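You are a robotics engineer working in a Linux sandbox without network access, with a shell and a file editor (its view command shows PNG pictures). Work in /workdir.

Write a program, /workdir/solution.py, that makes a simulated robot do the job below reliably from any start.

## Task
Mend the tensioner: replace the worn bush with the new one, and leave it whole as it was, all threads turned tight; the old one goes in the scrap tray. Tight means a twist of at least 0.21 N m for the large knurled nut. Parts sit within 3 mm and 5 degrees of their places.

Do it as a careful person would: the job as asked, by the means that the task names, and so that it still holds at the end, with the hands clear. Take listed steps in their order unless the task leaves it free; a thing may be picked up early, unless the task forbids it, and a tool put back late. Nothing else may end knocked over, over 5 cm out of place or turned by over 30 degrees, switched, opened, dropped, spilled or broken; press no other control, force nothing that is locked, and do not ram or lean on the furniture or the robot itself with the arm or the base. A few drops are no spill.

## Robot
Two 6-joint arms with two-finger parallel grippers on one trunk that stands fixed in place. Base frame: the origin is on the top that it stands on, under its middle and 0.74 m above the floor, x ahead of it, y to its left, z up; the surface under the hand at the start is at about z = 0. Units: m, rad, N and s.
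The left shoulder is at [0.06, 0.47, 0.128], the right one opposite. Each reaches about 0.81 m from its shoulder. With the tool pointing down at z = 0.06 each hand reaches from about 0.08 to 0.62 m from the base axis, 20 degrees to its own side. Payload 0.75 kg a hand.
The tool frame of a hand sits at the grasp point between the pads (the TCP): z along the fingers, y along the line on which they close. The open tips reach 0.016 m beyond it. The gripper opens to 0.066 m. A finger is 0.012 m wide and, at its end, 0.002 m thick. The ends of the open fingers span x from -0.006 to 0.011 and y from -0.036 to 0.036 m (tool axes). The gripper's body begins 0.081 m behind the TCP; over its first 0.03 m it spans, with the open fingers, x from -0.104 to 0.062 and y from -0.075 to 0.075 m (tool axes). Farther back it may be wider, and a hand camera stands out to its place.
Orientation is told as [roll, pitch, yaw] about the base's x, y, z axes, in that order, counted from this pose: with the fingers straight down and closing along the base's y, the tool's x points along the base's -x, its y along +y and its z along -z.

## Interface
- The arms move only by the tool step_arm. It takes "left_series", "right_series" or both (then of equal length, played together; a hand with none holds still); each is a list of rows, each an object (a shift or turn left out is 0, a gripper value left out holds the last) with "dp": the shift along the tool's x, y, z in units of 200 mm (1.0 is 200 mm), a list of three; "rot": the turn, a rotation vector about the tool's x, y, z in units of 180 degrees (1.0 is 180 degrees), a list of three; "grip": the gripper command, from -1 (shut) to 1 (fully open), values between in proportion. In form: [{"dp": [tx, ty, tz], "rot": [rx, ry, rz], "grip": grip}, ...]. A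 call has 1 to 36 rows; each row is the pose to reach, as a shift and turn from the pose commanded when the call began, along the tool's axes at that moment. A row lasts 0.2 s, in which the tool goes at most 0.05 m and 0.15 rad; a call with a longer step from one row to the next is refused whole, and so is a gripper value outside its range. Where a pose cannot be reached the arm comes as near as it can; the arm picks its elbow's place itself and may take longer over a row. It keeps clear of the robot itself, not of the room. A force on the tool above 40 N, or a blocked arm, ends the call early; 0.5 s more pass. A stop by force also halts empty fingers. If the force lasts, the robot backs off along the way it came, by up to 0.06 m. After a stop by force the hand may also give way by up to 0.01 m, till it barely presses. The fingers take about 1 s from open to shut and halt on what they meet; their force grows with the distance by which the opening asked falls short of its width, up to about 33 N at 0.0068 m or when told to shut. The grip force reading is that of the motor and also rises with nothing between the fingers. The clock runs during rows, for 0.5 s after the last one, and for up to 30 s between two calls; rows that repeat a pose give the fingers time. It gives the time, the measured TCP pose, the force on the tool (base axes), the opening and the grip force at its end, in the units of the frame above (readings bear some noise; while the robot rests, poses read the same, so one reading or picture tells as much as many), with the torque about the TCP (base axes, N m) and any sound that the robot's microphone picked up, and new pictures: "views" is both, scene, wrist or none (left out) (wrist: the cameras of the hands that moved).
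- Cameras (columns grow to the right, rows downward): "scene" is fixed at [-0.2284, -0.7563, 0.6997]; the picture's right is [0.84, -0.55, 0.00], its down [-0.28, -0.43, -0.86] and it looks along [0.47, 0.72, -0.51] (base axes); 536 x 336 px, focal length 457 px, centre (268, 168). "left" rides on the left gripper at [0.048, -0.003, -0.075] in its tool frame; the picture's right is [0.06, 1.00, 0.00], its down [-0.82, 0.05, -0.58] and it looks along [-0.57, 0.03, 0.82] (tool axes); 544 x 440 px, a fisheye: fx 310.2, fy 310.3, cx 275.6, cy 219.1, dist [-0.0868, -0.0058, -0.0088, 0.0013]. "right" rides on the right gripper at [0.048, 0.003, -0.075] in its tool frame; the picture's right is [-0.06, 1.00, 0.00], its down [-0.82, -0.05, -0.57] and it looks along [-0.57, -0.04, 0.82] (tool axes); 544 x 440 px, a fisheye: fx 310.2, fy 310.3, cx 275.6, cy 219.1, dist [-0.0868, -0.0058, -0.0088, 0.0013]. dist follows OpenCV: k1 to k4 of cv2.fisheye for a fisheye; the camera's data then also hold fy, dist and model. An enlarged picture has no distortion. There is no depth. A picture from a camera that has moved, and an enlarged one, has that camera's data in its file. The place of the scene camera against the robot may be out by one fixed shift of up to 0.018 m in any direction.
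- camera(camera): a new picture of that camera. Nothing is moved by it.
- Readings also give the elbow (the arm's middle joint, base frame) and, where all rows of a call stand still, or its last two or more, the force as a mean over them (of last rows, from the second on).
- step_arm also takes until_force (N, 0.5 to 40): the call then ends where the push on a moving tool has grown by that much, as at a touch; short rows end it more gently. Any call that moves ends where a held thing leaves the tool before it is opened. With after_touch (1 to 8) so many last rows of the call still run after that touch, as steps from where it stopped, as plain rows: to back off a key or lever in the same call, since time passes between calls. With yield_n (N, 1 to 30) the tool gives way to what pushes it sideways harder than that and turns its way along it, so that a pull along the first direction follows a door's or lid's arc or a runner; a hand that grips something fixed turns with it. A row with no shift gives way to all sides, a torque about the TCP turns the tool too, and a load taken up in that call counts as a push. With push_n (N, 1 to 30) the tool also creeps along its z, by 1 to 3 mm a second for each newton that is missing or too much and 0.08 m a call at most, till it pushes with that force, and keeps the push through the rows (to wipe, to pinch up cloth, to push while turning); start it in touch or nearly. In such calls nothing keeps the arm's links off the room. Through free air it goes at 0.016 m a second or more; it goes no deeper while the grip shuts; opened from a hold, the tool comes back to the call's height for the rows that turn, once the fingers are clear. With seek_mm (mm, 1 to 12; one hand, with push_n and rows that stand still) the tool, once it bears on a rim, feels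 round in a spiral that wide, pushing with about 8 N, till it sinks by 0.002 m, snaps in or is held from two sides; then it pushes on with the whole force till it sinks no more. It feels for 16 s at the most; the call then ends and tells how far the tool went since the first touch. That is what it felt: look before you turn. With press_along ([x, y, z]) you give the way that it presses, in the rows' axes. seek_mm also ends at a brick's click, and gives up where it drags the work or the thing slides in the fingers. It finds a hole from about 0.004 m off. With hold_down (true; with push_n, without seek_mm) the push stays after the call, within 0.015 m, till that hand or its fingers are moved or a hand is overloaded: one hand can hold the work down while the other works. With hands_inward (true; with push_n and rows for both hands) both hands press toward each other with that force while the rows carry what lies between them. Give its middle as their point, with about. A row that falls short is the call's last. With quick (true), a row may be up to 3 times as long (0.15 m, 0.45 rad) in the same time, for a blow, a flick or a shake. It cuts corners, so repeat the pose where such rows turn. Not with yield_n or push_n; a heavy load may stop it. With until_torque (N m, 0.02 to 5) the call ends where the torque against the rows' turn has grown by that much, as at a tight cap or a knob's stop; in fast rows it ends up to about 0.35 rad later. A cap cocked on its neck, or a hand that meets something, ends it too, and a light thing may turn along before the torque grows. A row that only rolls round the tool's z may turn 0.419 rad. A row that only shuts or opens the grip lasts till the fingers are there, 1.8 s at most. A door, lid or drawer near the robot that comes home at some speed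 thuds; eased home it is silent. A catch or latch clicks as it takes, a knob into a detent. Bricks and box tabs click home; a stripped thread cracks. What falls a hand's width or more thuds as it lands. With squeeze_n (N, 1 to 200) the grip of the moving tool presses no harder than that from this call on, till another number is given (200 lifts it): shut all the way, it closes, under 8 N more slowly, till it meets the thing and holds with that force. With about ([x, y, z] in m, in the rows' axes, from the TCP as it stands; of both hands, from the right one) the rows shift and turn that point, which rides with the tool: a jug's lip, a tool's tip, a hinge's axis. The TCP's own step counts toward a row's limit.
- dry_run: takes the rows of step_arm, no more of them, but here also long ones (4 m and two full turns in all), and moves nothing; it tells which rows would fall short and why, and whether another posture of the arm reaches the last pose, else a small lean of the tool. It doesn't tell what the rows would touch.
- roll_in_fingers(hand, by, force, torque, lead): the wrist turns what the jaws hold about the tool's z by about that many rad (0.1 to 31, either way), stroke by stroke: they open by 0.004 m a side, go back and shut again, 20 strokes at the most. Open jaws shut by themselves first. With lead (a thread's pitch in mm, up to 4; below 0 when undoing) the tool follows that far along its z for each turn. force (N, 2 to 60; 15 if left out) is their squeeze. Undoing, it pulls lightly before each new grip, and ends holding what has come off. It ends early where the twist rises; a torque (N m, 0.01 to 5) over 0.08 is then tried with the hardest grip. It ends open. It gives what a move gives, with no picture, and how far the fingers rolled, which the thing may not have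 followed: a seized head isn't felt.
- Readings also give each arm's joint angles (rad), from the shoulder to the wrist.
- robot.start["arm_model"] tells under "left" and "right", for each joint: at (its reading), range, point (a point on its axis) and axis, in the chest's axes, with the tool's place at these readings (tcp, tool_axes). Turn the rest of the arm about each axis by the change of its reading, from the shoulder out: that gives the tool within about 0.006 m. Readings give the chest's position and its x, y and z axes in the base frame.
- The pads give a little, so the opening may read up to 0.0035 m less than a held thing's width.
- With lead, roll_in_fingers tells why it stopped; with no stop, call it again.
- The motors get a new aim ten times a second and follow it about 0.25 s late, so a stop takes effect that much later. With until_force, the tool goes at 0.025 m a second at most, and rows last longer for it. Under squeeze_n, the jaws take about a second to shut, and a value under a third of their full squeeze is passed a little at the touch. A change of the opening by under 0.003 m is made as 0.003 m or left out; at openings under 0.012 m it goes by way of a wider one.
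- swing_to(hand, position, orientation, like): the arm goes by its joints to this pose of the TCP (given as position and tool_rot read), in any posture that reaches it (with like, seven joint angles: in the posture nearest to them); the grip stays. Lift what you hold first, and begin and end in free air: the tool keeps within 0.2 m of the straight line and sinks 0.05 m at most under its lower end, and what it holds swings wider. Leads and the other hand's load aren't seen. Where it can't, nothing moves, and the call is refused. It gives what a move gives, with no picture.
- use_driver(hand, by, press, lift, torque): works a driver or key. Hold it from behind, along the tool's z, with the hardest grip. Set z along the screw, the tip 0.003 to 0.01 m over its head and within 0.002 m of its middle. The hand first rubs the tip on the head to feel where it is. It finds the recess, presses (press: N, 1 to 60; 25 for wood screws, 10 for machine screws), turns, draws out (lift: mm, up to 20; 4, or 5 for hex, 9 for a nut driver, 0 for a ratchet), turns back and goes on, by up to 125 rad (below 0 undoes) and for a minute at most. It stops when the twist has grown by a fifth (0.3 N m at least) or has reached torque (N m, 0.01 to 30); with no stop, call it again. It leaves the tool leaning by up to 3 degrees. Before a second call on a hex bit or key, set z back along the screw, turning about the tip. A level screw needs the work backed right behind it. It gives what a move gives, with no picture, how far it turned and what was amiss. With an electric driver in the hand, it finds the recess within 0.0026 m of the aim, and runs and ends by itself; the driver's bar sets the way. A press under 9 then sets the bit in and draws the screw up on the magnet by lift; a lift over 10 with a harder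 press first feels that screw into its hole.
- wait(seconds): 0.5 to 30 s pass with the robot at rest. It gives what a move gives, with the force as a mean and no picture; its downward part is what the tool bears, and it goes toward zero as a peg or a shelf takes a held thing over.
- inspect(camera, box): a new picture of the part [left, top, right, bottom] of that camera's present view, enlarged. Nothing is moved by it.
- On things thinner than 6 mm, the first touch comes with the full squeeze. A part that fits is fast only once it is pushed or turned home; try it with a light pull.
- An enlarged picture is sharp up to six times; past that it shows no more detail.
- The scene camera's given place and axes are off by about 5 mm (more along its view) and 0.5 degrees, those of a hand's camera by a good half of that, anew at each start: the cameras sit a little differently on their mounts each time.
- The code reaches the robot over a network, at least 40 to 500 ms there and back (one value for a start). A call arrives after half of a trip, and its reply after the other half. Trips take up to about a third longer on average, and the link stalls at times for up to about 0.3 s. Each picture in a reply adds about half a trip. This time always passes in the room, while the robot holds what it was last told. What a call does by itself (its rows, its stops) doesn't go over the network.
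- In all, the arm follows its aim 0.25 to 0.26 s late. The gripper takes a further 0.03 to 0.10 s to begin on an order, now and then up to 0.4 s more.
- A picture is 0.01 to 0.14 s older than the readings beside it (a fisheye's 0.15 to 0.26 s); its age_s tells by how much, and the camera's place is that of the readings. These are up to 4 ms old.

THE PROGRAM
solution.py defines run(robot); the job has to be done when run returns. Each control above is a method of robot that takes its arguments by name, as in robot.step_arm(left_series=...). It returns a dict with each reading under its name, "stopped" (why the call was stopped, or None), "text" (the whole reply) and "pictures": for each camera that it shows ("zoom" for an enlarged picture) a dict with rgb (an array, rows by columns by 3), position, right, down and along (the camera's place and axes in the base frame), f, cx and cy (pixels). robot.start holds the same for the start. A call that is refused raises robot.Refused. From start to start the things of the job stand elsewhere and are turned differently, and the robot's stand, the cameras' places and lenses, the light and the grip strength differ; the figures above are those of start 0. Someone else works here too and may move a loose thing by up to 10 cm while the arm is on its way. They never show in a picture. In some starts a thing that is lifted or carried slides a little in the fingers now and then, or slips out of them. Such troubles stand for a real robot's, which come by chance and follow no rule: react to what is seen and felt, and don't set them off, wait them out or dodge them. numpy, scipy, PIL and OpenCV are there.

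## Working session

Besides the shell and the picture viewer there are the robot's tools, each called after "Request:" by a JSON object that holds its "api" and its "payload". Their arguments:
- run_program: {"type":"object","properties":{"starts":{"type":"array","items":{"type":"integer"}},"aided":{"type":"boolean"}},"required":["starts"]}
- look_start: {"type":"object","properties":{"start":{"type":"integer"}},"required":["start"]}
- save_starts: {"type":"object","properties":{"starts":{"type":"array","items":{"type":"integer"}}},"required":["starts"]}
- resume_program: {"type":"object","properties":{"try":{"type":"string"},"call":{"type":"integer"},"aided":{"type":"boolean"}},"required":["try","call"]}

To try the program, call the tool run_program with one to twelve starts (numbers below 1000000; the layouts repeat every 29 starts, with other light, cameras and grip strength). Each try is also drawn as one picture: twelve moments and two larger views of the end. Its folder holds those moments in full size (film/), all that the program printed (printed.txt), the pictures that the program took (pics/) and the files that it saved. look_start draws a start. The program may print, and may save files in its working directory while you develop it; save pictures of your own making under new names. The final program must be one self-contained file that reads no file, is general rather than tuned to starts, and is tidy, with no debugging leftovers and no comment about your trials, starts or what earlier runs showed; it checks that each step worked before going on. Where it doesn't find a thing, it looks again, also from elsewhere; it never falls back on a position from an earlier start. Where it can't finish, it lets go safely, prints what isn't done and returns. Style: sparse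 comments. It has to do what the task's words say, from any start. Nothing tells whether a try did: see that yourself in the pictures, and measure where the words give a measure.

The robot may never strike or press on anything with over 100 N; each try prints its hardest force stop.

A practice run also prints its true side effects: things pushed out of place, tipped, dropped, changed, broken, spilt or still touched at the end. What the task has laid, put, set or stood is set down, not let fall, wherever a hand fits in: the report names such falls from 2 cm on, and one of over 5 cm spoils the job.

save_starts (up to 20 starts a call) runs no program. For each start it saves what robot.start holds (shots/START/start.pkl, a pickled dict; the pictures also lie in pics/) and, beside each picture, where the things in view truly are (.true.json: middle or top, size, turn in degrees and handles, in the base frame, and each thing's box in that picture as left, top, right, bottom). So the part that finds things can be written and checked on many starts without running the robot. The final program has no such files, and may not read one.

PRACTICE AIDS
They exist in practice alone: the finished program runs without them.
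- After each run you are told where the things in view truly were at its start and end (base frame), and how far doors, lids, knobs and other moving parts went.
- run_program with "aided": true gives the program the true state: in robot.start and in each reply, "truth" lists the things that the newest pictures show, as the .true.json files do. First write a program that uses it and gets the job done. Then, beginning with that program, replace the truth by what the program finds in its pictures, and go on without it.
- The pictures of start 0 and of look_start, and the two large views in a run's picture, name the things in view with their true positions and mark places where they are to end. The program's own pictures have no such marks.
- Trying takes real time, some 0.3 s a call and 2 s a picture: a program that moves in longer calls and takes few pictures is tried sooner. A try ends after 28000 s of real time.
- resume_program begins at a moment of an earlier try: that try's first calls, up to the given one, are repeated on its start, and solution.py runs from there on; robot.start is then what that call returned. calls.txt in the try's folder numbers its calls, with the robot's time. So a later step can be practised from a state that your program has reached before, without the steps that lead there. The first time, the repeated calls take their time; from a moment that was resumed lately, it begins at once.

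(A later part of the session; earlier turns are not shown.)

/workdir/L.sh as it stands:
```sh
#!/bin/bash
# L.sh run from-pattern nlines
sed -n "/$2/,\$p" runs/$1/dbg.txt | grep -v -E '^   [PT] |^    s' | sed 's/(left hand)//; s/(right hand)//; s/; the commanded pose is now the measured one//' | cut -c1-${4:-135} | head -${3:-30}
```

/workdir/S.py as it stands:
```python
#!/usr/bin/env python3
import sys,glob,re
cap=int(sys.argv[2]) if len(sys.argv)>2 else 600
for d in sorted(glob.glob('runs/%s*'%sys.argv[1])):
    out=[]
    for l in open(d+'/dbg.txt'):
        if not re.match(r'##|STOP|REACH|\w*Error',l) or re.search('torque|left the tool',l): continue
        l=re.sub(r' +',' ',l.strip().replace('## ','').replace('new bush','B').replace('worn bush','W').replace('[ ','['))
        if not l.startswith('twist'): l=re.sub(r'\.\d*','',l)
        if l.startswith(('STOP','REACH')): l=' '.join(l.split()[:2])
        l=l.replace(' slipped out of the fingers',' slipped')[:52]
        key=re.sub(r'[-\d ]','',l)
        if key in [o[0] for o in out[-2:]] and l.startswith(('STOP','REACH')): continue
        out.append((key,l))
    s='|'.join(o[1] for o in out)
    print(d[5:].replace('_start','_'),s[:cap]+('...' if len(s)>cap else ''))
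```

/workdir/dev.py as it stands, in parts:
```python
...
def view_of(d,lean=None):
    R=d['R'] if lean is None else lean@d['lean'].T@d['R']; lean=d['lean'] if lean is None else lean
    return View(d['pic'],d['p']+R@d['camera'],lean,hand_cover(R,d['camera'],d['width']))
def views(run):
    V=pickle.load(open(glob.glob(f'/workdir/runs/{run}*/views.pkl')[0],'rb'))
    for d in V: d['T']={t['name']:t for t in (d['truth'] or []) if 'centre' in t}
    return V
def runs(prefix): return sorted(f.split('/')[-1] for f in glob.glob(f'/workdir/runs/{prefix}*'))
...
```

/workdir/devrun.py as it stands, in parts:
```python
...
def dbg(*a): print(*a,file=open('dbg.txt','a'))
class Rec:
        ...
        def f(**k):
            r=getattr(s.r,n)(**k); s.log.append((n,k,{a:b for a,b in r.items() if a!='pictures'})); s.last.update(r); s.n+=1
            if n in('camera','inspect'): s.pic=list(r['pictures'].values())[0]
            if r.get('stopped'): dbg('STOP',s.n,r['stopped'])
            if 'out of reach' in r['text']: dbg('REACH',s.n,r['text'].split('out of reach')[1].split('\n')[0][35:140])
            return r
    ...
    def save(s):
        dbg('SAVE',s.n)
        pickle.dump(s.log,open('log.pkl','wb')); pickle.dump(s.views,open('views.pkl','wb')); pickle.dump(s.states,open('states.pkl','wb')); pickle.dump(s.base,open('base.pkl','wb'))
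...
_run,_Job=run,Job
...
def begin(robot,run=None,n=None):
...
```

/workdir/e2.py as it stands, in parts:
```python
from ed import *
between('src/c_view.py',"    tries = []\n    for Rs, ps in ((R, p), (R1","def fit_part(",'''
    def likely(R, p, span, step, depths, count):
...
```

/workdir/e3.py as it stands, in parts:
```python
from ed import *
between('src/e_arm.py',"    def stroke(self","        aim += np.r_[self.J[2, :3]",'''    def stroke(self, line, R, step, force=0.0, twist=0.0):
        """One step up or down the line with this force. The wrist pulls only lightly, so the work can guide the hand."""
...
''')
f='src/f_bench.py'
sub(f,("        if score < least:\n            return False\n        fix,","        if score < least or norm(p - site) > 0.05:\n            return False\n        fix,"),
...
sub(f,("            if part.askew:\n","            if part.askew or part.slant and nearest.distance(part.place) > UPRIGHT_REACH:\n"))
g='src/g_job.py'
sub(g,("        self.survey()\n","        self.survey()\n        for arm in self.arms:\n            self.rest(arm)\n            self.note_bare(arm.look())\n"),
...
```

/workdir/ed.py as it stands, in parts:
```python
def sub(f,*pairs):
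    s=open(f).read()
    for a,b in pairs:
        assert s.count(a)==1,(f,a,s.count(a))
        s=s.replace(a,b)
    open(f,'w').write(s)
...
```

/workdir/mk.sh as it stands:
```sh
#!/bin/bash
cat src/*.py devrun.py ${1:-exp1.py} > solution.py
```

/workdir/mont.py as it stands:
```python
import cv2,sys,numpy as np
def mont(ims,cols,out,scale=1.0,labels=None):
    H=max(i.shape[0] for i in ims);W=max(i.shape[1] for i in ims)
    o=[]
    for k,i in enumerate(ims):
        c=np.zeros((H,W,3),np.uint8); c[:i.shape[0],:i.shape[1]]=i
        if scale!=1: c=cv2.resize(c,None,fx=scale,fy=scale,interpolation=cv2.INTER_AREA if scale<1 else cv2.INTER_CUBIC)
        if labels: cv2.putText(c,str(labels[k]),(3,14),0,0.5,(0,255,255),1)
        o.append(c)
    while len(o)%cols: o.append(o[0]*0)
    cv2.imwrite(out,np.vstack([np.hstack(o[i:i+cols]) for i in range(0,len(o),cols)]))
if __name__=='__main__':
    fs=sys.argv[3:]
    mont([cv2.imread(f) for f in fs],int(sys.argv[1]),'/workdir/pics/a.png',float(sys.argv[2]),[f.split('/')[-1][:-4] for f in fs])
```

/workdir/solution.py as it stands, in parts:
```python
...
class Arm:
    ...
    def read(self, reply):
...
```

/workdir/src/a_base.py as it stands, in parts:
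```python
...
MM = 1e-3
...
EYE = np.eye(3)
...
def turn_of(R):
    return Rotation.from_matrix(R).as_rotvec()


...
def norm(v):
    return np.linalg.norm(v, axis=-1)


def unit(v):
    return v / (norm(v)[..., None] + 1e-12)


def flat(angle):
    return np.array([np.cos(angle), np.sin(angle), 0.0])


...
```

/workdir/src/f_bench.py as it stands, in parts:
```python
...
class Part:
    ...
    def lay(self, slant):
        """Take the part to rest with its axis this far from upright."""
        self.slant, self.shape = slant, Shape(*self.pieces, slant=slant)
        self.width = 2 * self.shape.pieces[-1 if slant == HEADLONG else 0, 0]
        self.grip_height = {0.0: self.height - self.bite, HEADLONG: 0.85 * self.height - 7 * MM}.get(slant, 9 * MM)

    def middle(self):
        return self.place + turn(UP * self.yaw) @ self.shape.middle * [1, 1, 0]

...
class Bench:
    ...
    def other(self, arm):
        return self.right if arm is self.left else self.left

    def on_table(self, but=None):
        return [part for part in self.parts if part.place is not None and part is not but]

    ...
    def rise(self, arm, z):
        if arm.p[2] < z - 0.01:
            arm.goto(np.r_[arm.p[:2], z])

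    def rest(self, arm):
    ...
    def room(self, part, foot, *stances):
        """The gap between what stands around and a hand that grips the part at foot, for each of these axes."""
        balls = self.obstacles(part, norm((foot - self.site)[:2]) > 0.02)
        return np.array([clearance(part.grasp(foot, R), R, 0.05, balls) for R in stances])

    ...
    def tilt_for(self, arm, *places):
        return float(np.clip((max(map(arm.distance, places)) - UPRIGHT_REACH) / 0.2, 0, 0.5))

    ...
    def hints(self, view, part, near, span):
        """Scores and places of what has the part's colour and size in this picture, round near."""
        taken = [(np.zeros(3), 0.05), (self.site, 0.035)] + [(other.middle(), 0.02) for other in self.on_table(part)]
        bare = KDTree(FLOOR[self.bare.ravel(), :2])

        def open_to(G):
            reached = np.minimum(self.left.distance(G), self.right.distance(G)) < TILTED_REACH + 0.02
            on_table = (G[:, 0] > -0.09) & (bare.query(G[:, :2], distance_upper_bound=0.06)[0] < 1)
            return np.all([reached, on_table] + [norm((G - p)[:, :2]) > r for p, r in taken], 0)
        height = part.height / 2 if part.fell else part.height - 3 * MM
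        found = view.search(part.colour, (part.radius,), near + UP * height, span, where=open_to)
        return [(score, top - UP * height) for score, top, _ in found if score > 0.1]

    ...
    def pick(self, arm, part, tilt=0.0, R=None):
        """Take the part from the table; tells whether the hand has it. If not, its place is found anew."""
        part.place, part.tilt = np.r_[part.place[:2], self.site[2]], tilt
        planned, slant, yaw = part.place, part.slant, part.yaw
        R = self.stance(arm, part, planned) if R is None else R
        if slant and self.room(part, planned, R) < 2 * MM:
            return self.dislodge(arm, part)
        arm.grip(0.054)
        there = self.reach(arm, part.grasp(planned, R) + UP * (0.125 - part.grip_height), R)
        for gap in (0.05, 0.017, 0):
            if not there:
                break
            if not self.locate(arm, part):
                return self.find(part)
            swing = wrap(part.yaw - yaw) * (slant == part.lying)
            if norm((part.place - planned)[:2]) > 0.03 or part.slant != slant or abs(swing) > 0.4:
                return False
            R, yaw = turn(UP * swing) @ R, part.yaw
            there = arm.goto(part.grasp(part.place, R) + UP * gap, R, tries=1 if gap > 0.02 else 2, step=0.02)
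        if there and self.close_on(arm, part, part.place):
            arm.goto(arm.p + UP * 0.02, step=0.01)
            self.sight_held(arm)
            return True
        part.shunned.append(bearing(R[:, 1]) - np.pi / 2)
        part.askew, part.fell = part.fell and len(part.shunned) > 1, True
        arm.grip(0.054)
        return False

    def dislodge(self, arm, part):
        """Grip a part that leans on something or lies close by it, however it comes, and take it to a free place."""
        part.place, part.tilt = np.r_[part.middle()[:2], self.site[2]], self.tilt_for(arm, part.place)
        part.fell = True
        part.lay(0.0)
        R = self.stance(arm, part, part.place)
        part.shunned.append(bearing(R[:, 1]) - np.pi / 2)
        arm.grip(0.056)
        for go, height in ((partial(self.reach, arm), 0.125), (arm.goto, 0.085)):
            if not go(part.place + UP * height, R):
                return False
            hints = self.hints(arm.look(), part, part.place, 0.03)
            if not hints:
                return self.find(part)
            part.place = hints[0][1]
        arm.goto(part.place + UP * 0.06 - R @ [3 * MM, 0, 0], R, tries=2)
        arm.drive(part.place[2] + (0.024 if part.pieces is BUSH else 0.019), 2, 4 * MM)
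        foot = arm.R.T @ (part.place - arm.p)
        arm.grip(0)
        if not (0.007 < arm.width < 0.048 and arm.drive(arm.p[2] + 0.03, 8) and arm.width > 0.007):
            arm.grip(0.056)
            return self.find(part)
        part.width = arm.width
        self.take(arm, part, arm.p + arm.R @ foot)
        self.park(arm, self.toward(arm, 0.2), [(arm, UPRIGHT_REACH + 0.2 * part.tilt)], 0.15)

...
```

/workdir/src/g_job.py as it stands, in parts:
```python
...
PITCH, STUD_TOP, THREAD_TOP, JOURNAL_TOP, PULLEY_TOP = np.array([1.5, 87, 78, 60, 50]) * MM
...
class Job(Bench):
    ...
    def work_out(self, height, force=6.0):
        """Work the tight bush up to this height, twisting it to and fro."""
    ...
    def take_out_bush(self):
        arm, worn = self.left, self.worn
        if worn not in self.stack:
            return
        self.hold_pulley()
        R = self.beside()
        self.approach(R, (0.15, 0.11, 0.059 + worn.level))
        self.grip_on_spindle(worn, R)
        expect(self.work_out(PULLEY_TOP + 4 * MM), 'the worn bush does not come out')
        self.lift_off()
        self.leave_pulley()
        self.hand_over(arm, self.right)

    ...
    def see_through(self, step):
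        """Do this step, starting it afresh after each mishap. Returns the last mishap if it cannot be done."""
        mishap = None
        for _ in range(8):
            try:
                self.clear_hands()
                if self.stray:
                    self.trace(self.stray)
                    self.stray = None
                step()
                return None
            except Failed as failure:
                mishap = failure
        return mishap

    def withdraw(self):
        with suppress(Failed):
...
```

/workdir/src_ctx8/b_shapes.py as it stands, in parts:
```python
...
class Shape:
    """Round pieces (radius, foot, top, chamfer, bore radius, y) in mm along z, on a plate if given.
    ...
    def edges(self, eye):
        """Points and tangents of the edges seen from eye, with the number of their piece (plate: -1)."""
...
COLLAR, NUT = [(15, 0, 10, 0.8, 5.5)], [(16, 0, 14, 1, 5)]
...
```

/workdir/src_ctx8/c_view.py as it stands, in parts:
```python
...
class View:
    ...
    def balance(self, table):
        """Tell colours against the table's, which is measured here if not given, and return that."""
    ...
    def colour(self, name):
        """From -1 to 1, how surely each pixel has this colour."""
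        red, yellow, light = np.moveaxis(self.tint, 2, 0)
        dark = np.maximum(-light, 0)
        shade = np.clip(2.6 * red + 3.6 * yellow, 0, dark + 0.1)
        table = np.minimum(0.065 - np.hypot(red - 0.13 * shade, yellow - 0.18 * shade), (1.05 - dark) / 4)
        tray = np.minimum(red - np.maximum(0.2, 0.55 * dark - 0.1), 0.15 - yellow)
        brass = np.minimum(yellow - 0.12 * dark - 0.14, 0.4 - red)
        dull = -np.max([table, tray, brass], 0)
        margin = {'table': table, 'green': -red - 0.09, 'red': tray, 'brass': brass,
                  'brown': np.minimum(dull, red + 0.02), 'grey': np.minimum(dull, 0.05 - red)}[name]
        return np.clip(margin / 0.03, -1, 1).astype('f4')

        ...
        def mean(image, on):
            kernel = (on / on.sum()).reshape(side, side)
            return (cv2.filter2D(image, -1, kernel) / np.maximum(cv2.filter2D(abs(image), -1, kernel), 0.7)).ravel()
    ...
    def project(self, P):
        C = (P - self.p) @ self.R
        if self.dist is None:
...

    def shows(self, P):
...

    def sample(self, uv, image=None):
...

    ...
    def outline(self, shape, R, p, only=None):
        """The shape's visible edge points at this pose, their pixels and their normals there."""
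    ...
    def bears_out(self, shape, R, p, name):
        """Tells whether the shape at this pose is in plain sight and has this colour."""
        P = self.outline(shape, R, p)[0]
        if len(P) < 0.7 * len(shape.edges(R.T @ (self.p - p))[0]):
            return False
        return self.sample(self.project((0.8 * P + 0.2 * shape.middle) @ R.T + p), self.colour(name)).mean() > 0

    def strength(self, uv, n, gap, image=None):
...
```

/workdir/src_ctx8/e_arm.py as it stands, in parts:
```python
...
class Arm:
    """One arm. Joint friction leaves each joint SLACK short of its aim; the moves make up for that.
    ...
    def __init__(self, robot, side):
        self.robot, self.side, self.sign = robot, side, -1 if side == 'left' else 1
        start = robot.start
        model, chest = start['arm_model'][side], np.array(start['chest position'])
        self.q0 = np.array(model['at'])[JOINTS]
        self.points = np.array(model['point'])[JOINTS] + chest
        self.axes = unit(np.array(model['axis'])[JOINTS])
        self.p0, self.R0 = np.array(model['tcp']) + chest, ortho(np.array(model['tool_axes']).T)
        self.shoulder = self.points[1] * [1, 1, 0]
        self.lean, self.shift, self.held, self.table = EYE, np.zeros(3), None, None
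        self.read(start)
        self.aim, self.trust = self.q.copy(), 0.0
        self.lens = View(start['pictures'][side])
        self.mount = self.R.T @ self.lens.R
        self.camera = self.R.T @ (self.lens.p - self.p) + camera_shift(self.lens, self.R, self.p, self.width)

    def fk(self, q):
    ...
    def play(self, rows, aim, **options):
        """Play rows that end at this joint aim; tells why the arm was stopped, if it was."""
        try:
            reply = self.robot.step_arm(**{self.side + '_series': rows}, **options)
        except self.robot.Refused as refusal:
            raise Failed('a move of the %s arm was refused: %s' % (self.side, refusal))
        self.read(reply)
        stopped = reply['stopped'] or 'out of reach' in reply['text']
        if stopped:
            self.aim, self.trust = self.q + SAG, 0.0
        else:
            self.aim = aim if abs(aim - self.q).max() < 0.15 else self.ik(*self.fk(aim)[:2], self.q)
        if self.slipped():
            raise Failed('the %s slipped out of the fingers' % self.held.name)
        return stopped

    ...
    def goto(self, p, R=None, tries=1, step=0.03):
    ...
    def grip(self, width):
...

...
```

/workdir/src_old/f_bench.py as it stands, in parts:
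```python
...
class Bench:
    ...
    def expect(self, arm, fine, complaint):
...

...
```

View /workdir/pics/a.png

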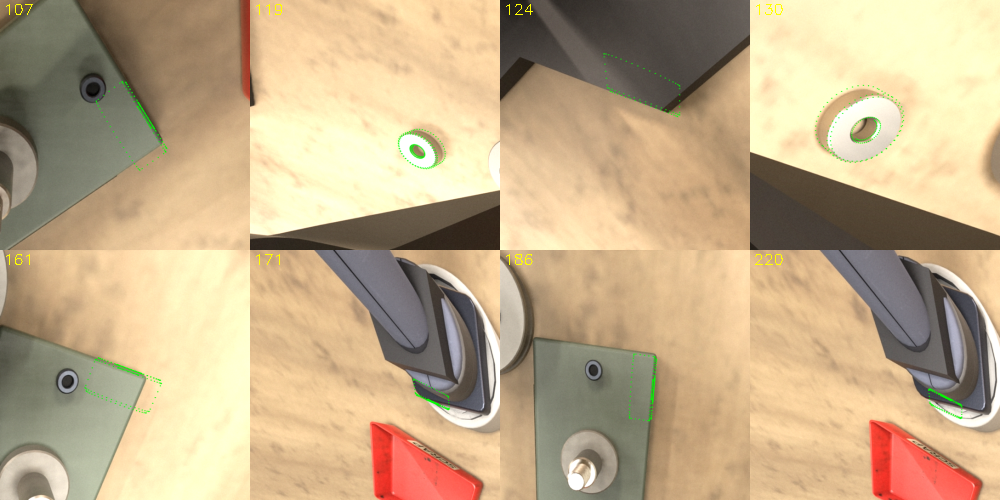

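```bash
cd /workdir && cat > t17.py <<'E'
from dev import *
import re
def stats(d,table):
    v=view_of(d); v.balance(table)
    sh,R,p,s,vp,vR=max(d['fits'],key=lambda f:f[3]); S=Shape(*NUT); S.__dict__.update(sh); v.p,v.R=vp,vR
    P=v.outline(S,R,p)[0]
    if not len(P): return None
    uv=v.project((0.8*P+0.2*S.middle)@R.T+p); t=v.sample(uv,v.tint)
    mid=R@S.middle+p; ring=np.array([mid+v.R@flat(a)*0.028 for a in np.linspace(0,6.2,36)]); ok=v.shows(ring)
    return [s,*np.median(t,0),v.sample(uv,v.colour('grey')).mean(),v.sample(v.project(ring[ok]),v.colour('table')).mean(),np.degrees(np.arccos(S.R[2,2]))]
def each(run):
    V=views(run); table=view_of(V[0]).balance(None)
    for l in open(f'runs/{run}/dbg.txt'):
        m=re.match(r'  sight v(\d+) (nut|collar) True',l)
        if m: yield int(m[1]),m[2],stats(V[int(m[1])],table)
if __name__=='__main__':
    A=np.array([s for r in runs('045')+runs('043') for i,n,s in each(r) if s])
    print(len(A)); print(np.percentile(A,[0,2,10,50,90,98,100],axis=0))
    for r in runs('044')+['049_start2059']:
        print(r)
        for i,n,s in each(r):
            if s and (s[-1]>1 or r[:3]=='049' and i>100): print(i,n,np.array(s))
E
python3 t17.py | head -45
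```

```text
222
[[  0.36  -0.19  -0.29  -1.84  -0.18   0.82   0.  ]
 [  0.39  -0.18  -0.28  -1.69   0.09   0.94   0.  ]
 [  0.43  -0.16  -0.27  -1.54   0.31   0.99   0.  ]
 [  0.51  -0.11  -0.19  -0.76   0.64   1.     0.  ]
 [  0.68  -0.05  -0.08   0.1    0.88   1.     0.  ]
 [  0.71  -0.03  -0.04   0.88   0.95   1.   180.  ]
 [  0.72  -0.01  -0.02   1.04   0.98   1.   180.  ]]
044_start1006
15 nut [  0.71  -0.18  -0.28  -0.51   0.61   1.   180.  ]
16 nut [  0.52  -0.13  -0.23  -1.5    0.79   1.   180.  ]
17 nut [  0.56  -0.11  -0.23  -1.59   0.83   1.   180.  ]
21 nut [  0.52  -0.13  -0.24  -1.31   0.71   0.99 180.  ]
22 nut [  0.7   -0.17  -0.27  -0.2    0.27   1.   180.  ]
23 nut [  0.68  -0.17  -0.27  -0.3    0.28   1.   180.  ]
24 nut [  0.63  -0.17  -0.27  -0.52   0.34   1.   180.  ]
29 nut [ 0.7  -0.06 -0.11 -0.84  0.25  1.   90.  ]
30 nut [ 0.69 -0.05 -0.09 -0.78  0.12  1.   90.  ]
31 nut [ 0.65 -0.05 -0.11 -1.    0.15  1.   90.  ]
049_start2059
107 nut [ 0.4  -0.19 -0.11 -0.19  0.95  0.22 90.  ]
119 nut [ 0.55 -0.08 -0.13  0.19  0.16  1.    0.  ]
124 nut [ 0.42 -0.09 -0.16 -0.7   0.88  0.02 90.  ]
130 nut [ 0.35 -0.1  -0.14 -0.11  0.09  1.    0.  ]
161 nut [ 0.37 -0.17 -0.05 -0.36  0.65  0.33 90.  ]
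171 nut [ 0.37 -0.03 -0.22 -0.72  0.76 -0.22 90.  ]
186 nut [ 0.54 -0.18 -0.09 -0.35  1.    0.11 90.  ]
190 nut [ 0.39 -0.1  -0.16  0.17  0.18  1.    0.  ]
210 nut [ 0.49 -0.19 -0.06 -0.21  0.66  0.28 90.  ]
220 nut [ 0.41 -0.13 -0.27 -0.79  1.   -0.28 90.  ]
239 nut [ 0.42 -0.19 -0.09 -0.28  1.    0.22 90.  ]
245 nut [ 0.44 -0.17 -0.07 -0.31  0.67  0.33 90.  ]
253 nut [ 0.41 -0.13 -0.28 -0.82  1.   -0.26 90.  ]
```

```bash
cd /workdir && python3 - <<'E'
from ed import *
sub('src/c_view.py',("""        margin = {'table': table, 'green': -red - 0.09, 'red': tray, 'brass': brass,
                  'brown': np.minimum(dull, red + 0.02), 'grey': np.minimum(dull, 0.05 - red)}[name]
""","""        margin = {'table': table, 'green': -red - 0.09, 'red': tray, 'brass': brass, 'brown': np.minimum(dull, red + 0.02),
                  'grey': np.min([dull, 0.05 - red, 0.07 + 1.2 * red - yellow], 0)}[name]
"""),
("""        \"\"\"Tells whether the shape at this pose is in plain sight and has this colour.\"\"\"
        P = self.outline(shape, R, p)[0]
        if len(P) < 0.7 * len(shape.edges(R.T @ (self.p - p))[0]):
            return False
        return self.sample(self.project((0.8 * P + 0.2 * shape.middle) @ R.T + p), self.colour(name)).mean() > 0
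""","""        \"\"\"Tells whether the shape at this pose is in plain sight, has this colour and stands out from the ground.\"\"\"
        P = self.outline(shape, R, p)[0]
        if len(P) < 0.7 * len(shape.edges(R.T @ (self.p - p))[0]):
            return False
        ring = p + R @ shape.middle + np.array([self.R @ flat(a) for a in np.arange(0, 6.2, 0.2)]) * 0.03
        ground = self.sample(self.project(ring), np.maximum(self.colour('table'), self.colour('red'))) * self.shows(ring)
        body = self.sample(self.project((0.8 * P + 0.2 * shape.middle) @ R.T + p), self.colour(name))
        return body.mean() > 0 and ground.mean() > 0.08
"""))
sub('src/f_bench.py',
("""        if arm.p[2] < z - 0.01:
            arm.goto(np.r_[arm.p[:2], z])
""","""        if arm.p[2] < z - 0.01 and not arm.goto(np.r_[arm.p[:2], z]) and norm(arm.p[:2]) < 0.12:
            arm.goto(np.r_[arm.p[:2] + unit(arm.p[:2]) * 0.04, z])
"""),
("""        taken = [(np.zeros(3), 0.05), (self.site, 0.035)] + [(other.middle(), 0.02) for other in self.on_table(part)]
""","""        taken = [(np.zeros(3), 0.055), (self.site, 0.035)] + [(arm.shoulder, 0.12) for arm in self.arms]
        taken += [(other.middle(), 0.02) for other in self.on_table(part)]
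"""),
("""        if slant and self.room(part, planned, R) < 2 * MM:
""","""        if (slant or part.fell) and self.room(part, planned, R) < 2 * MM:
"""),
("""        part.place, part.tilt = np.r_[part.middle()[:2], self.site[2]], self.tilt_for(arm, part.place)
        part.fell = True
        part.lay(0.0)
""","""        part.place, part.fell = np.r_[part.middle()[:2], self.site[2]], True
        part.tilt = 0.5 if norm(part.place) < 0.085 else self.tilt_for(arm, part.place)
        part.lay(0.0)
"""))
sub('src/e_arm.py',("""        self.lean, self.shift, self.held, self.table = EYE, np.zeros(3), None, None
""","""        self.lean, self.shift, self.held, self.table, self.knocks = EYE, np.zeros(3), None, None, 0
"""),
("""        stopped = reply['stopped'] or 'out of reach' in reply['text']
""","""        stopped = reply['stopped'] or 'out of reach' in reply['text']
        self.knocks += 'the force on the tool' in str(stopped)
"""))
sub('src/g_job.py',("""        expect(self.work_out(PULLEY_TOP + 4 * MM), 'the worn bush does not come out')
""","""        expect(self.work_out(PULLEY_TOP + 4 * MM), 'the worn bush does not come out')
        self.right.grip(0)
        expect(self.right.width > 0.053, 'the pulley came up with the bush')
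"""),
("""            except Failed as failure:
                mishap = failure
""","""            except Failed as failure:
                mishap = failure
            if self.left.knocks + self.right.knocks > 4:
                break
"""))
E
grep -h STOP runs/049_start2085/dbg.txt | grep -v -E 'torque|left the tool' | head -1 | cut -c1-200
python3 t17.py | head -24 | cut -c1-80
cat > exp_drop.py <<'E'
_send=Arm.send; DROPS={}
RNG=np.random.default_rng()
def send(A,aims):
    P=A.held; J=RB.job
    if P and P not in J.stack and len(aims)>=4 and A.p[2]>0.1 and DROPS.get(P.name,0)<1 and norm(A.fk(aims[-1])[0][:2]-A.p[:2])>0.05 and RNG.random()<0.5:
        DROPS[P.name]=DROPS.get(P.name,0)+1; k=RNG.integers(0,min(len(aims),36)-1); aims=aims[:k+2]
        p0,R0,_=A.fk(A.aim)
        rows=[{'dp':(R0.T@A.lean@(p-p0)/0.2).tolist(),'rot':(turn_of(R0.T@R)/np.pi).tolist()} for p,R,_ in map(A.fk,aims)]
        rows[k]['grip']=0.25; A.held=None; A.play(rows,aims[-1]); A.held=P
        dbg('## DROP',P.name,'at',(A.p+A.R@P.foot-J.site)[:2]*1e3); A.grip(0)
    return _send(A,aims)
Arm.send=send
import traceback
def run(robot):
  global Job
  J=begin(robot); Job=lambda r: J
  try: _run(RB)
  except Exception as e: dbg(traceback.format_exc()); print(repr(e))
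  finally: dbg('===== end',RB.n,RB.last['time_s']); RB.save()
E
./mk.sh exp_drop.py
```

```text
STOP 260 stopped in row 7 (left hand): the force on the tool passed its limit at 40 N (the readings are from after the stop); the commanded pose is now the measured one
222
[[  0.36  -0.19  -0.29  -1.84  -0.18   0.82   0.  ]
 [  0.39  -0.18  -0.28  -1.69   0.09   0.94   0.  ]
 [  0.43  -0.16  -0.27  -1.54   0.3    0.99   0.  ]
 [  0.51  -0.11  -0.19  -0.76   0.63   1.     0.  ]
 [  0.68  -0.05  -0.08   0.1    0.85   1.     0.  ]
 [  0.71  -0.03  -0.04   0.88   0.91   1.   180.  ]
 [  0.72  -0.01  -0.02   1.04   0.97   1.   180.  ]]
044_start1006
15 nut [  0.71  -0.18  -0.28  -0.51   0.6    1.   180.  ]
16 nut [  0.52  -0.13  -0.23  -1.5    0.76   1.   180.  ]
17 nut [  0.56  -0.11  -0.23  -1.59   0.82   1.   180.  ]
21 nut [  0.52  -0.13  -0.24  -1.31   0.7    0.99 180.  ]
22 nut [  0.7   -0.17  -0.27  -0.2    0.27   1.   180.  ]
23 nut [  0.68  -0.17  -0.27  -0.3    0.28   1.   180.  ]
24 nut [  0.63  -0.17  -0.27  -0.52   0.34   1.   180.  ]
29 nut [ 0.7  -0.06 -0.11 -0.84  0.25  1.   90.  ]
30 nut [ 0.69 -0.05 -0.09 -0.78  0.12  1.   90.  ]
31 nut [ 0.65 -0.05 -0.11 -1.    0.15  1.   90.  ]
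049_start2059
107 nut [ 0.4  -0.19 -0.11 -0.19 -0.95  0.22 90.  ]
119 nut [ 0.55 -0.08 -0.13  0.19  0.16  1.    0.  ]
124 nut [ 0.42 -0.09 -0.16 -0.7   0.88  0.02 90.  ]
130 nut [ 0.35 -0.1  -0.14 -0.11  0.09  1.    0.  ]
```

```bash
cd /workdir && sed -i 's/return body.mean() > 0 and/return body.mean() > -0.2 and/' src/c_view.py && ./mk.sh exp_drop.py && python3 -c "import ast;ast.parse(open('solution.py').read())"
```

```text
(no output)
```

Request:
{"api": "run_program", "payload": {"starts": [2088,2091,2094,2099,2102,2108,2109,2114,2112,2092]}}

```text
start 2088: the program ran to its end; ended at 1795 s after 1331 calls; force stops 0; side effects: none; picture: runs/050_start2088/film.png
truly, at the start (base frame, m): jockey pulley middle [0.16, 0.09, 0.037], turned -90.0 degrees; new bush middle [0.075, 0.152, 0.017], turned -11.0 degrees; steel end collar middle [0.16, 0.09, 0.065], turned -90.0 degrees; large knurled nut middle [0.16, 0.09, 0.077], turned -90.0 degrees; worn bush middle [0.16, 0.09, 0.043], turned -90.0 degrees; scrap tray top [0.139, -0.085, 0.004], turned -115.0 degrees; bronze billet middle [0.56, -0.41, 0.031], turned -90.0 degrees; leaflet middle [0.462, 0.148, 0.133], turned -77.0 degrees
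truly, at the end (base frame, m): jockey pulley middle [0.16, 0.09, 0.037], turned -79.0 degrees; new bush middle [0.16, 0.09, 0.043], turned 98.0 degrees; steel end collar middle [0.157, 0.221, 0.015], turned -113.0 degrees; large knurled nut middle [0.058, 0.328, 0.016], turned -63.0 degrees; worn bush middle [0.142, -0.085, 0.021], turned 164.0 degrees; scrap tray top [0.139, -0.085, 0.004], turned -115.0 degrees; leaflet middle [0.462, 0.148, 0.133], turned -77.0 degrees; scrap tray middle [0.139, -0.085, 0.015], turned -115.0 degrees; bronze billet middle [0.56, -0.41, 0.031], turned -90.0 degrees; axle grease tin middle [0.55, 0.56, 0.035], turned -5.0 degrees
Could not fit collar: could not pick up the collar.
Not done: fit collar, fit nut.

start 2091: the program ran to its end; ended at 1156 s after 868 calls; force stops 0; side effects: none; picture: runs/050_start2091/film.png
truly, at the start (base frame, m): jockey pulley middle [0.11, 0.04, 0.037], turned -90.0 degrees; new bush middle [0.057, -0.079, 0.017], turned -170.0 degrees; steel end collar middle [0.11, 0.04, 0.065], turned -90.0 degrees; large knurled nut middle [0.11, 0.04, 0.077], turned -90.0 degrees; worn bush middle [0.11, 0.04, 0.043], turned -90.0 degrees; scrap tray top [0.177, -0.246, 0.004], turned -55.0 degrees; leaflet middle [0.432, -0.054, 0.133], turned -78.0 degrees; scrap tray middle [0.177, -0.246, 0.015], turned -55.0 degrees; bronze billet middle [0.51, -0.46, 0.031], turned -90.0 degrees
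truly, at the end (base frame, m): jockey pulley middle [0.11, 0.04, 0.037], turned -87.0 degrees; new bush middle [0.11, 0.04, 0.043], turned -170.0 degrees; steel end collar middle [0.11, 0.04, 0.065], turned -82.0 degrees; large knurled nut middle [0.11, 0.04, 0.077], turned 93.0 degrees; worn bush middle [0.177, -0.234, 0.018], turned -2.0 degrees; scrap tray top [0.177, -0.246, 0.004], turned -55.0 degrees; scrap tray middle [0.177, -0.246, 0.015], turned -55.0 degrees; bronze billet middle [0.51, -0.46, 0.031], turned -90.0 degrees; leaflet middle [0.432, -0.054, 0.133], turned -78.0 degrees; axle grease tin middle [0.5, 0.51, 0.035], turned -5.0 degrees
The bush is replaced and the nut is tight.

start 2094: the program ran to its end; ended at 1373 s after 1132 calls; force stops 0; side effects: jockey nut on the floor; picture: runs/050_start2094/film.png
truly, at the start (base frame, m): jockey pulley middle [0.21, 0.04, 0.037], turned -90.0 degrees; new bush middle [0.152, -0.078, 0.017], turned -100.0 degrees; steel end collar middle [0.21, 0.04, 0.065], turned -90.0 degrees; large knurled nut middle [0.21, 0.04, 0.077], turned -90.0 degrees; worn bush middle [0.21, 0.04, 0.043], turned -90.0 degrees; scrap tray top [0.352, -0.051, 0.004], turned -100.0 degrees; scrap tray middle [0.352, -0.051, 0.015], turned -100.0 degrees; leaflet middle [0.549, 0.035, 0.133], turned -89.0 degrees
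truly, at the end (base frame, m): jockey pulley middle [0.21, 0.04, 0.037], turned -105.0 degrees; new bush middle [0.21, 0.04, 0.043], turned 142.0 degrees; steel end collar middle [0.21, 0.04, 0.065], turned -108.0 degrees; worn bush middle [0.352, -0.053, 0.021], turned 128.0 degrees; scrap tray top [0.352, -0.051, 0.004], turned -100.0 degrees; scrap tray middle [0.352, -0.051, 0.015], turned -100.0 degrees; bronze billet middle [0.61, -0.46, 0.031], turned -90.0 degrees
Could not fit nut: could not pick up the nut.
Not done: fit nut.

start 2099: the program ran to its end; ended at 1619 s after 1088 calls; force stops 0; side effects: none; picture: runs/050_start2099/film.png
truly, at the start (base frame, m): jockey pulley middle [0.11, -0.01, 0.037], turned -90.0 degrees; new bush middle [0.059, -0.097, 0.017], turned 48.0 degrees; large knurled nut middle [0.11, -0.01, 0.077], turned -90.0 degrees; scrap tray top [0.01, -0.254, 0.004], turned -75.0 degrees; axle grease tin middle [0.5, 0.46, 0.035], turned -5.0 degrees; bronze billet middle [0.51, -0.51, 0.031], turned -90.0 degrees
truly, at the end (base frame, m): jockey pulley middle [0.11, -0.01, 0.037], turned -84.0 degrees; new bush middle [0.11, -0.01, 0.043], turned 78.0 degrees; steel end collar middle [0.11, -0.01, 0.065], turned -112.0 degrees; large knurled nut middle [0.11, -0.01, 0.077], turned 125.0 degrees; worn bush middle [0.014, -0.264, 0.021], turned -76.0 degrees; scrap tray top [0.01, -0.254, 0.004], turned -75.0 degrees; leaflet middle [0.378, 0.047, 0.133], turned -98.0 degrees; axle grease tin middle [0.5, 0.46, 0.035], turned -5.0 degrees; bronze billet middle [0.51, -0.51, 0.031], turned -90.0 degrees; scrap tray middle [0.01, -0.254, 0.015], turned -75.0 degrees
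The bush is replaced and the nut is tight.

start 2102: the program ran to its end; ended at 2060 s after 1221 calls; force stops 0; side effects: none; picture: runs/050_start2102/film.png
truly, at the start (base frame, m): jockey pulley middle [0.26, 0.09, 0.037], turned -90.0 degrees; new bush middle [0.161, 0.098, 0.017], turned 56.0 degrees; steel end collar middle [0.26, 0.09, 0.065], turned -90.0 degrees; large knurled nut middle [0.26, 0.09, 0.077], turned -90.0 degrees; worn bush middle [0.26, 0.09, 0.043], turned -90.0 degrees; scrap tray top [0.233, -0.179, 0.004], turned -55.0 degrees; leaflet middle [0.518, 0.124, 0.133], turned -78.0 degrees; scrap tray middle [0.233, -0.179, 0.015], turned -55.0 degrees
truly, at the end (base frame, m): jockey pulley middle [0.26, 0.09, 0.037], turned -108.0 degrees; new bush middle [0.26, 0.09, 0.043], turned 56.0 degrees; steel end collar middle [0.26, 0.09, 0.065], turned -90.0 degrees; large knurled nut middle [-0.012, -0.363, 0.016], turned 54.0 degrees; worn bush middle [0.234, -0.177, 0.021], turned 128.0 degrees; scrap tray top [0.233, -0.179, 0.004], turned -55.0 degrees; scrap tray middle [0.233, -0.179, 0.015], turned -55.0 degrees; leaflet middle [0.566, 0.124, 0.133], turned -87.0 degrees
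Could not fit nut: could not pick up the nut.
Not done: fit nut.

start 2108: the program ran to its end; ended at 1288 s after 850 calls; force stops 0; side effects: none; picture: runs/050_start2108/film.png
truly, at the start (base frame, m): jockey pulley middle [0.16, 0.09, 0.037], turned -90.0 degrees; new bush middle [0.275, 0.074, 0.017], turned 26.0 degrees; steel end collar middle [0.16, 0.09, 0.065], turned -90.0 degrees; large knurled nut middle [0.16, 0.09, 0.077], turned -90.0 degrees; worn bush middle [0.16, 0.09, 0.043], turned -90.0 degrees; scrap tray top [0.168, -0.119, 0.004], turned -93.0 degrees; leaflet middle [0.426, 0.08, 0.133], turned -86.0 degrees; scrap tray middle [0.168, -0.119, 0.015], turned -93.0 degrees; axle grease tin middle [0.55, 0.56, 0.035], turned -5.0 degrees
truly, at the end (base frame, m): jockey pulley middle [0.16, 0.09, 0.037], turned -91.0 degrees; new bush middle [0.16, 0.09, 0.043], turned -94.0 degrees; steel end collar middle [0.159, 0.09, 0.065], turned 147.0 degrees; large knurled nut middle [0.16, 0.09, 0.077], turned -104.0 degrees; worn bush middle [0.168, -0.126, 0.021], turned -73.0 degrees; scrap tray top [0.168, -0.12, 0.004], turned -93.0 degrees; leaflet middle [0.426, 0.08, 0.133], turned -86.0 degrees; scrap tray middle [0.168, -0.12, 0.015], turned -93.0 degrees; bronze billet middle [0.56, -0.41, 0.031], turned -90.0 degrees
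The bush is replaced and the nut is tight.

start 2109: the program ran to its end; ended at 1304 s after 876 calls; force stops 0; side effects: none; picture: runs/050_start2109/film.png
truly, at the start (base frame, m): jockey pulley middle [0.26, 0.04, 0.037], turned -90.0 degrees; new bush middle [0.373, -0.011, 0.017], turned 19.0 degrees; steel end collar middle [0.26, 0.04, 0.065], turned -90.0 degrees; large knurled nut middle [0.26, 0.04, 0.077], turned -90.0 degrees; worn bush middle [0.26, 0.04, 0.043], turned -90.0 degrees; scrap tray top [0.223, -0.259, 0.004], turned -53.0 degrees; scrap tray middle [0.223, -0.259, 0.015], turned -53.0 degrees; leaflet middle [0.556, -0.049, 0.133], turned -104.0 degrees
truly, at the end (base frame, m): jockey pulley middle [0.26, 0.04, 0.037], turned -89.0 degrees; new bush middle [0.26, 0.04, 0.043], turned 32.0 degrees; steel end collar middle [0.26, 0.04, 0.065], turned -91.0 degrees; large knurled nut middle [0.26, 0.04, 0.077], turned -95.0 degrees; worn bush middle [0.223, -0.258, 0.021], turned -43.0 degrees; scrap tray top [0.223, -0.259, 0.004], turned -53.0 degrees; scrap tray middle [0.223, -0.259, 0.015], turned -53.0 degrees; leaflet middle [0.556, -0.049, 0.133], turned -104.0 degrees
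The bush is replaced and the nut is tight.

start 2114: the program ran to its end; ended at 1067 s after 775 calls; force stops 0; side effects: none; picture: runs/050_start2114/film.png
truly, at the start (base frame, m): jockey pulley middle [0.16, 0.09, 0.037], turned -90.0 degrees; new bush middle [0.3, 0.106, 0.017], turned -80.0 degrees; steel end collar middle [0.16, 0.09, 0.065], turned -90.0 degrees; large knurled nut middle [0.16, 0.09, 0.077], turned -90.0 degrees; worn bush middle [0.16, 0.09, 0.043], turned -90.0 degrees; scrap tray top [0.279, -0.08, 0.004], turned 49.0 degrees; leaflet middle [0.503, 0.047, 0.133], turned -87.0 degrees; scrap tray middle [0.279, -0.08, 0.015], turned 49.0 degrees; axle grease tin middle [0.55, 0.56, 0.035], turned -5.0 degrees
truly, at the end (base frame, m): jockey pulley middle [0.16, 0.09, 0.037], turned -87.0 degrees; new bush middle [0.16, 0.09, 0.043], turned -9.0 degrees; steel end collar middle [0.16, 0.09, 0.065], turned -89.0 degrees; large knurled nut middle [0.16, 0.09, 0.077], turned -69.0 degrees; worn bush middle [0.278, -0.081, 0.021], turned -49.0 degrees; scrap tray top [0.279, -0.08, 0.004], turned 49.0 degrees; scrap tray middle [0.279, -0.08, 0.015], turned 49.0 degrees; bronze billet middle [0.56, -0.41, 0.031], turned -90.0 degrees; leaflet middle [0.503, 0.047, 0.133], turned -87.0 degrees; axle grease tin middle [0.55, 0.56, 0.035], turned -5.0 degrees
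The bush is replaced and the nut is tight.

start 2112: the program ran to its end; ended at 1235 s after 1001 calls; force stops 0; side effects: none; picture: runs/050_start2112/film.png
truly, at the start (base frame, m): jockey pulley middle [0.06, 0.09, 0.037], turned -90.0 degrees; new bush middle [0.13, -0.027, 0.017], turned -111.0 degrees; steel end collar middle [0.06, 0.09, 0.065], turned -90.0 degrees; large knurled nut middle [0.06, 0.09, 0.077], turned -90.0 degrees; worn bush middle [0.06, 0.09, 0.043], turned -90.0 degrees; scrap tray top [0.115, -0.177, 0.004], turned -72.0 degrees; leaflet middle [0.399, 0.038, 0.133], turned -89.0 degrees; scrap tray middle [0.115, -0.177, 0.015], turned -72.0 degrees
truly, at the end (base frame, m): jockey pulley middle [0.06, 0.09, 0.037], turned -90.0 degrees; new bush middle [0.06, 0.09, 0.043], turned -76.0 degrees; steel end collar middle [0.06, 0.089, 0.065], turned -98.0 degrees; large knurled nut middle [0.06, 0.09, 0.077], turned 59.0 degrees; worn bush middle [0.115, -0.171, 0.021], turned 87.0 degrees; scrap tray top [0.115, -0.177, 0.004], turned -72.0 degrees; bronze billet middle [0.46, -0.41, 0.031], turned -90.0 degrees; scrap tray middle [0.115, -0.177, 0.015], turned -72.0 degrees; leaflet middle [0.4, 0.035, 0.133], turned -89.0 degrees; axle grease tin middle [0.45, 0.56, 0.035], turned -5.0 degrees
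The bush is replaced and the nut is tight.

start 2092: the program ran to its end; ended at 1262 s after 802 calls; force stops 0; side effects: none; picture: runs/050_start2092/film.png
truly, at the start (base frame, m): jockey pulley middle [0.11, 0.04, 0.037], turned -90.0 degrees; new bush middle [0.116, -0.085, 0.017], turned 50.0 degrees; steel end collar middle [0.11, 0.04, 0.065], turned -90.0 degrees; large knurled nut middle [0.11, 0.04, 0.077], turned -90.0 degrees; worn bush middle [0.11, 0.04, 0.043], turned -90.0 degrees; scrap tray top [0.052, -0.225, 0.004], turned 135.0 degrees; leaflet middle [0.385, -0.073, 0.133], turned -107.0 degrees; scrap tray middle [0.052, -0.225, 0.015], turned 135.0 degrees
truly, at the end (base frame, m): 
The bush is replaced and the nut is tight.
```

```bash
cd /workdir && ./S.py 050 620
```

```text
050_2088 DROP nut at [-3 38]|FAILED 75 the nut slipped|found nut [62 314 0] 90|DROP W at [-30 114]|FAILED 218 the W slipped|found W [67 194 1] 78|REACH 268|no pick W|stand_up W [221 346 -8] 78 80|stand_up W [233 341 -2 ] 0 73|DROP B at [-25 11]|FAILED 408 the B slipped|found B [15 103 0] 180|stand_up B [56 232 -4] 78 -3|stand_up B [15 202 -0] 0 -10|DROP collar at [-6 56]|FAILED 681 the collar slipped|found collar [61 340 0] 90|found collar [294 290 0] 90|dislodged collar [294 290 0] 90|no pick collar|stand_up collar [294 290 0] 90 -86|found collar [56 343 -6] 90|dislodged collar [56 343 -6] 90|no pick collar|stand_up coll...
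050_2091 DROP nut at [-12 123 ]|FAILED 86 the nut slipped|found nut [90 143 0] 90|DROP collar at [ 6 177]|FAILED 115 the collar slipped|found collar [95 159 0] 0|DROP W at [15 -78]|FAILED 187 the W slipped|found W [ 71 -104 3] 78|found W [113 -125 2] 78|dislodged W [113 -125 2] 78|no pick W|DROP B at [-40 -66]|FAILED 299 the B slipped|found B [98 -92 3] 180|stand_up B [296 -306 -6] 78 123|stand_up B [270 -360 2] 0 95|FAILED 440 no way down for the B|found collar [98 161 -0] 0|dislodged collar [98 161 -0] 0|no pick collar|dislodged collar [83 237 -0] 0|no pick collar|FAILED 625 the collar slipped|found collar [83 233 -7] 0...
050_2092 DROP B at [-72 190]|FAILED 152 the B slipped|found B [46 85 -0] 180|DROP W at [-64 -265]|FAILED 254 the W slipped|found W [125 -94 0] 180|stand_up B [173 197 -4] 78 -1|stand_up B [189 226 -0 ] 0 6|FAILED 424 the B slipped|found B [163 202 1] 78|stand_up B [161 208 0] 0 -151|DROP nut at [-0 5]|FAILED 628 the nut slipped|found nut [74 253 3] 0|twist 0.38
050_2094 DROP nut at [-9 30]|FAILED 75 the nut slipped|found nut [176 6 0] 90|DROP collar at [-40 125]|FAILED 148 the collar slipped|found collar [172 146 -0] 0|DROP W at [-25 -53]|FAILED 226 the W slipped|found W [223 -42 2] 0|DROP B at [-0 1]|FAILED 359 the B slipped|found B [87 148 0] 180|stand_up B [98 151 -8] 78 5|stand_up B [99 209 3] 0 -147|found nut [244 61 -1] 90|dislodged nut [244 61 -1] 90|no pick nut|stand_up nut [244 61 -1] 90 -77|found nut [456 137 -1] 0 askew|dislodged nut [456 137 -1] 0 askew|no pick nut|stand_up nut [456 137 -1] 0 -77|found nut [206 104 -2] 90|dislodged nut [206 104 -2] 90|found nut [-86 ...
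050_2099 DROP nut at [-1 10]|FAILED 82 the nut slipped|FAILED 120 the nut slipped|DROP collar at [38 44 ]|FAILED 206 the collar slipped|DROP W at [54 -9]|FAILED 344 the W slipped|found W [233 91 0] 78|dislodged W [96 196 0 ] 78|no pick W|stand_up W [96 196 0 ] 78 -26|stand_up W [99 199 0] 0 5|FAILED 543 the W slipped|found W [169 -53 3] 0|DROP B at [-23 -54]|FAILED 594 the B slipped|found B [115 -104 6 ] 180|stand_up B [163 -168 6] 78 161|stand_up B [179 -168 7] 0 159|twist 0.37
050_2102 DROP nut at [-4 6]|FAILED 77 the nut slipped|FAILED 128 no grip on the nut|found nut [382 299 -1] 90|found nut [ -8 -339 -4] 90|dislodged nut [ -8 -339 -4] 90|no pick nut|stand_up nut [ -8 -339 -4] 90 -21|REACH 523|no pick nut|stand_up nut [-15 -366 1] 90 -37|REACH 529|dislodged nut [-16 -362 -1] 0 askew|dislodged nut [ -8 -367 -1] 0 askew|REACH 539|dislodged nut [-21 -365 -1] 0 askew|dislodged nut [ -9 -361 -1] 0 askew|REACH 549|dislodged nut [-17 -370 -1] 0 askew|dislodged nut [ -8 -364 -1] 0 askew|REACH 559|dislodged nut [-20 -367 -1] 0 askew|dislodged nut [-19 -363 -1] 0 askew|REACH 569|dislodged nut [-13 -36...
050_2108 DROP collar at [-48 22]|FAILED 118 the collar slipped|found collar [228 -30 0] 0|DROP W at [-22 82]|FAILED 254 the W slipped|found W [35 174 -1] 78|found W [188 267 1] 78|dislodged W [188 267 1] 78|no pick W|stand_up W [188 267 1] 78 -142|stand_up W [ 7 252 -1] 0 -170|DROP B at [0 1]|FAILED 470 the B slipped|found B [233 89 -0] 78|stand_up B [213 285 0] 0 -157|twist 0.42
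050_2109 DROP W at [-42 4]|FAILED 202 the W slipped|found W [92 228 -2] 180|stand_up W [106 227 -5] 78 7|stand_up W [99 217 -0] 0 3|DROP B at [60 -50]|FAILED 389 the B slipped|found B [453 37 -2] 180|dislodged B [165 238 -2] 180|stand_up B [165 236 -0] 78 25|stand_up B [157 226 0 ] 0 23|DROP nut at [-50 103]|FAILED 685 the nut slipped|found nut [216 148 0 ] 0|twist 0.37
050_2112 REACH 18|DROP collar at [40 39]|FAILED 166 the collar slipped|DROP W at [ 4 117]|FAILED 290 the W slipped|found W [131 158 1] 78|stand_up W [232 228 -3] 0 57|DROP B at [39 -78]|FAILED 442 the B slipped|found B [82 -25 1] 78|REACH 464|FAILED 491 no free place for the B|FAILED 503 no free place for the B|FAILED 515 no free place for the B|FAILED 527 no free place for the B|FAILED 539 no free place for the B|stand_up B [266 -391 3] 0 88|FAILED 631 no way down for the B|twist 0.39
050_2114 DROP W at [-23 85]|FAILED 189 the W slipped|REACH 201|found W [210 217 -0] 180|stand_up W [208 206 -0] 78 8|stand_up W [217 319 7] 0 -163|DROP B at [54 -2]|FAILED 381 the B slipped|found B [315 137 1] 78|stand_up B [254 294 7] 0 -133|no pick nut|twist 0.38
```

```bash
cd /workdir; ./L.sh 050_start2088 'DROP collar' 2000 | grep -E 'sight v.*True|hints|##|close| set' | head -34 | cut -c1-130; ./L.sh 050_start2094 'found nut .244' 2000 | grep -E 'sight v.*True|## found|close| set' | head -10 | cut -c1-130
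```

```text
## DROP collar at [-6.69 56.25]
## FAILED 681 the collar slipped out of the fingers
  hints v128 [('0.60', array([342., 296.])), ('0.48', array([360., 184.])), ('0.46', array([346., 272.]))]
  hints v132 [('0.60', array([334., 290.])), ('0.50', array([ 20., -52.])), ('0.46', array([360., 128.]))]
  hints v136 [('0.92', array([ 58., 334.])), ('0.50', array([374., 128.])), ('0.48', array([-70.,  20.]))]
  hints v140 [('0.60', array([350., 238.])), ('0.57', array([340., 298.])), ('0.55', array([378.,  74.]))]
  hints v144 [('0.59', array([374., 142.])), ('0.50', array([ 56., 344.])), ('0.46', array([362., 212.]))]
  sight v146 collar True [ 55.75 344.2    0.48] [ 5.66 -3.52 -0.42] slant 90 yaw -163 0.36
## found collar [ 61.41 340.68   0.06] 90.0 
  hints v147 []
  hints v148 [('0.26', array([ 56., 334.]))]
  hints v150 [('1.00', array([ 44., 306.])), ('0.66', array([292., 282.])), ('0.55', array([ 80., 352.]))]
  sight v152 collar True [292.41 281.68   0.48] [1.93 9.15 0.17] slant 90 yaw -86 0.54
## found collar [294.34 290.84   0.64] 90.0 
## dislodged collar [294.34 290.84   0.64] 90.0 
## no pick collar
## stand_up collar [294.34 290.84   0.64] 90.0 -86
  hints v153 []
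  hints v154 [('0.66', array([339., 322.])), ('0.46', array([359., 184.])), ('0.46', array([345., 280.]))]
  hints v158 [('0.63', array([ 53., 344.])), ('0.62', array([343., 318.])), ('0.61', array([361., 192.]))]
  sight v159 collar True [ 53.34 343.84   0.48] [ 3.18 -0.72 -6.85] slant 90 yaw -163 0.45
## found collar [ 56.52 343.12  -6.37] 90.0 
## dislodged collar [ 56.52 343.12  -6.37] 90.0 
## no pick collar
## stand_up collar [ 56.52 343.12  -6.37] 90.0 -163
  hints v160 []
  hints v161 []
  hints v162 [('1.00', array([ 44., 304.])), ('0.65', array([288., 282.])), ('0.55', array([  8., 358.]))]
  sight v164 collar True [287.52 282.12   0.48] [3.24 8.92 0.09] slant 90 yaw -87 0.51
## found collar [290.76 291.04   0.57] 90.0 
## dislodged collar [290.76 291.04   0.57] 90.0 
## no pick collar
## stand_up collar [290.76 291.04   0.57] 90.0 -87
  hints v165 []
## found nut [244.8   61.54  -1.75] 90.0 
## found nut [456.4  137.14  -1.21] 0.0 askew
  sight v141 nut True [205.6  111.6   -1.21] [ 1.11 -6.66 -0.83] slant 90 yaw -1 0.37
## found nut [206.71 104.94  -2.03] 90.0 
  sight v164 nut True [-88.4  -48.4   -1.21] [1.47 8.1  0.93] slant 90 yaw -61 0.36
## found nut [-86.93 -40.3   -0.27] 90.0 
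```

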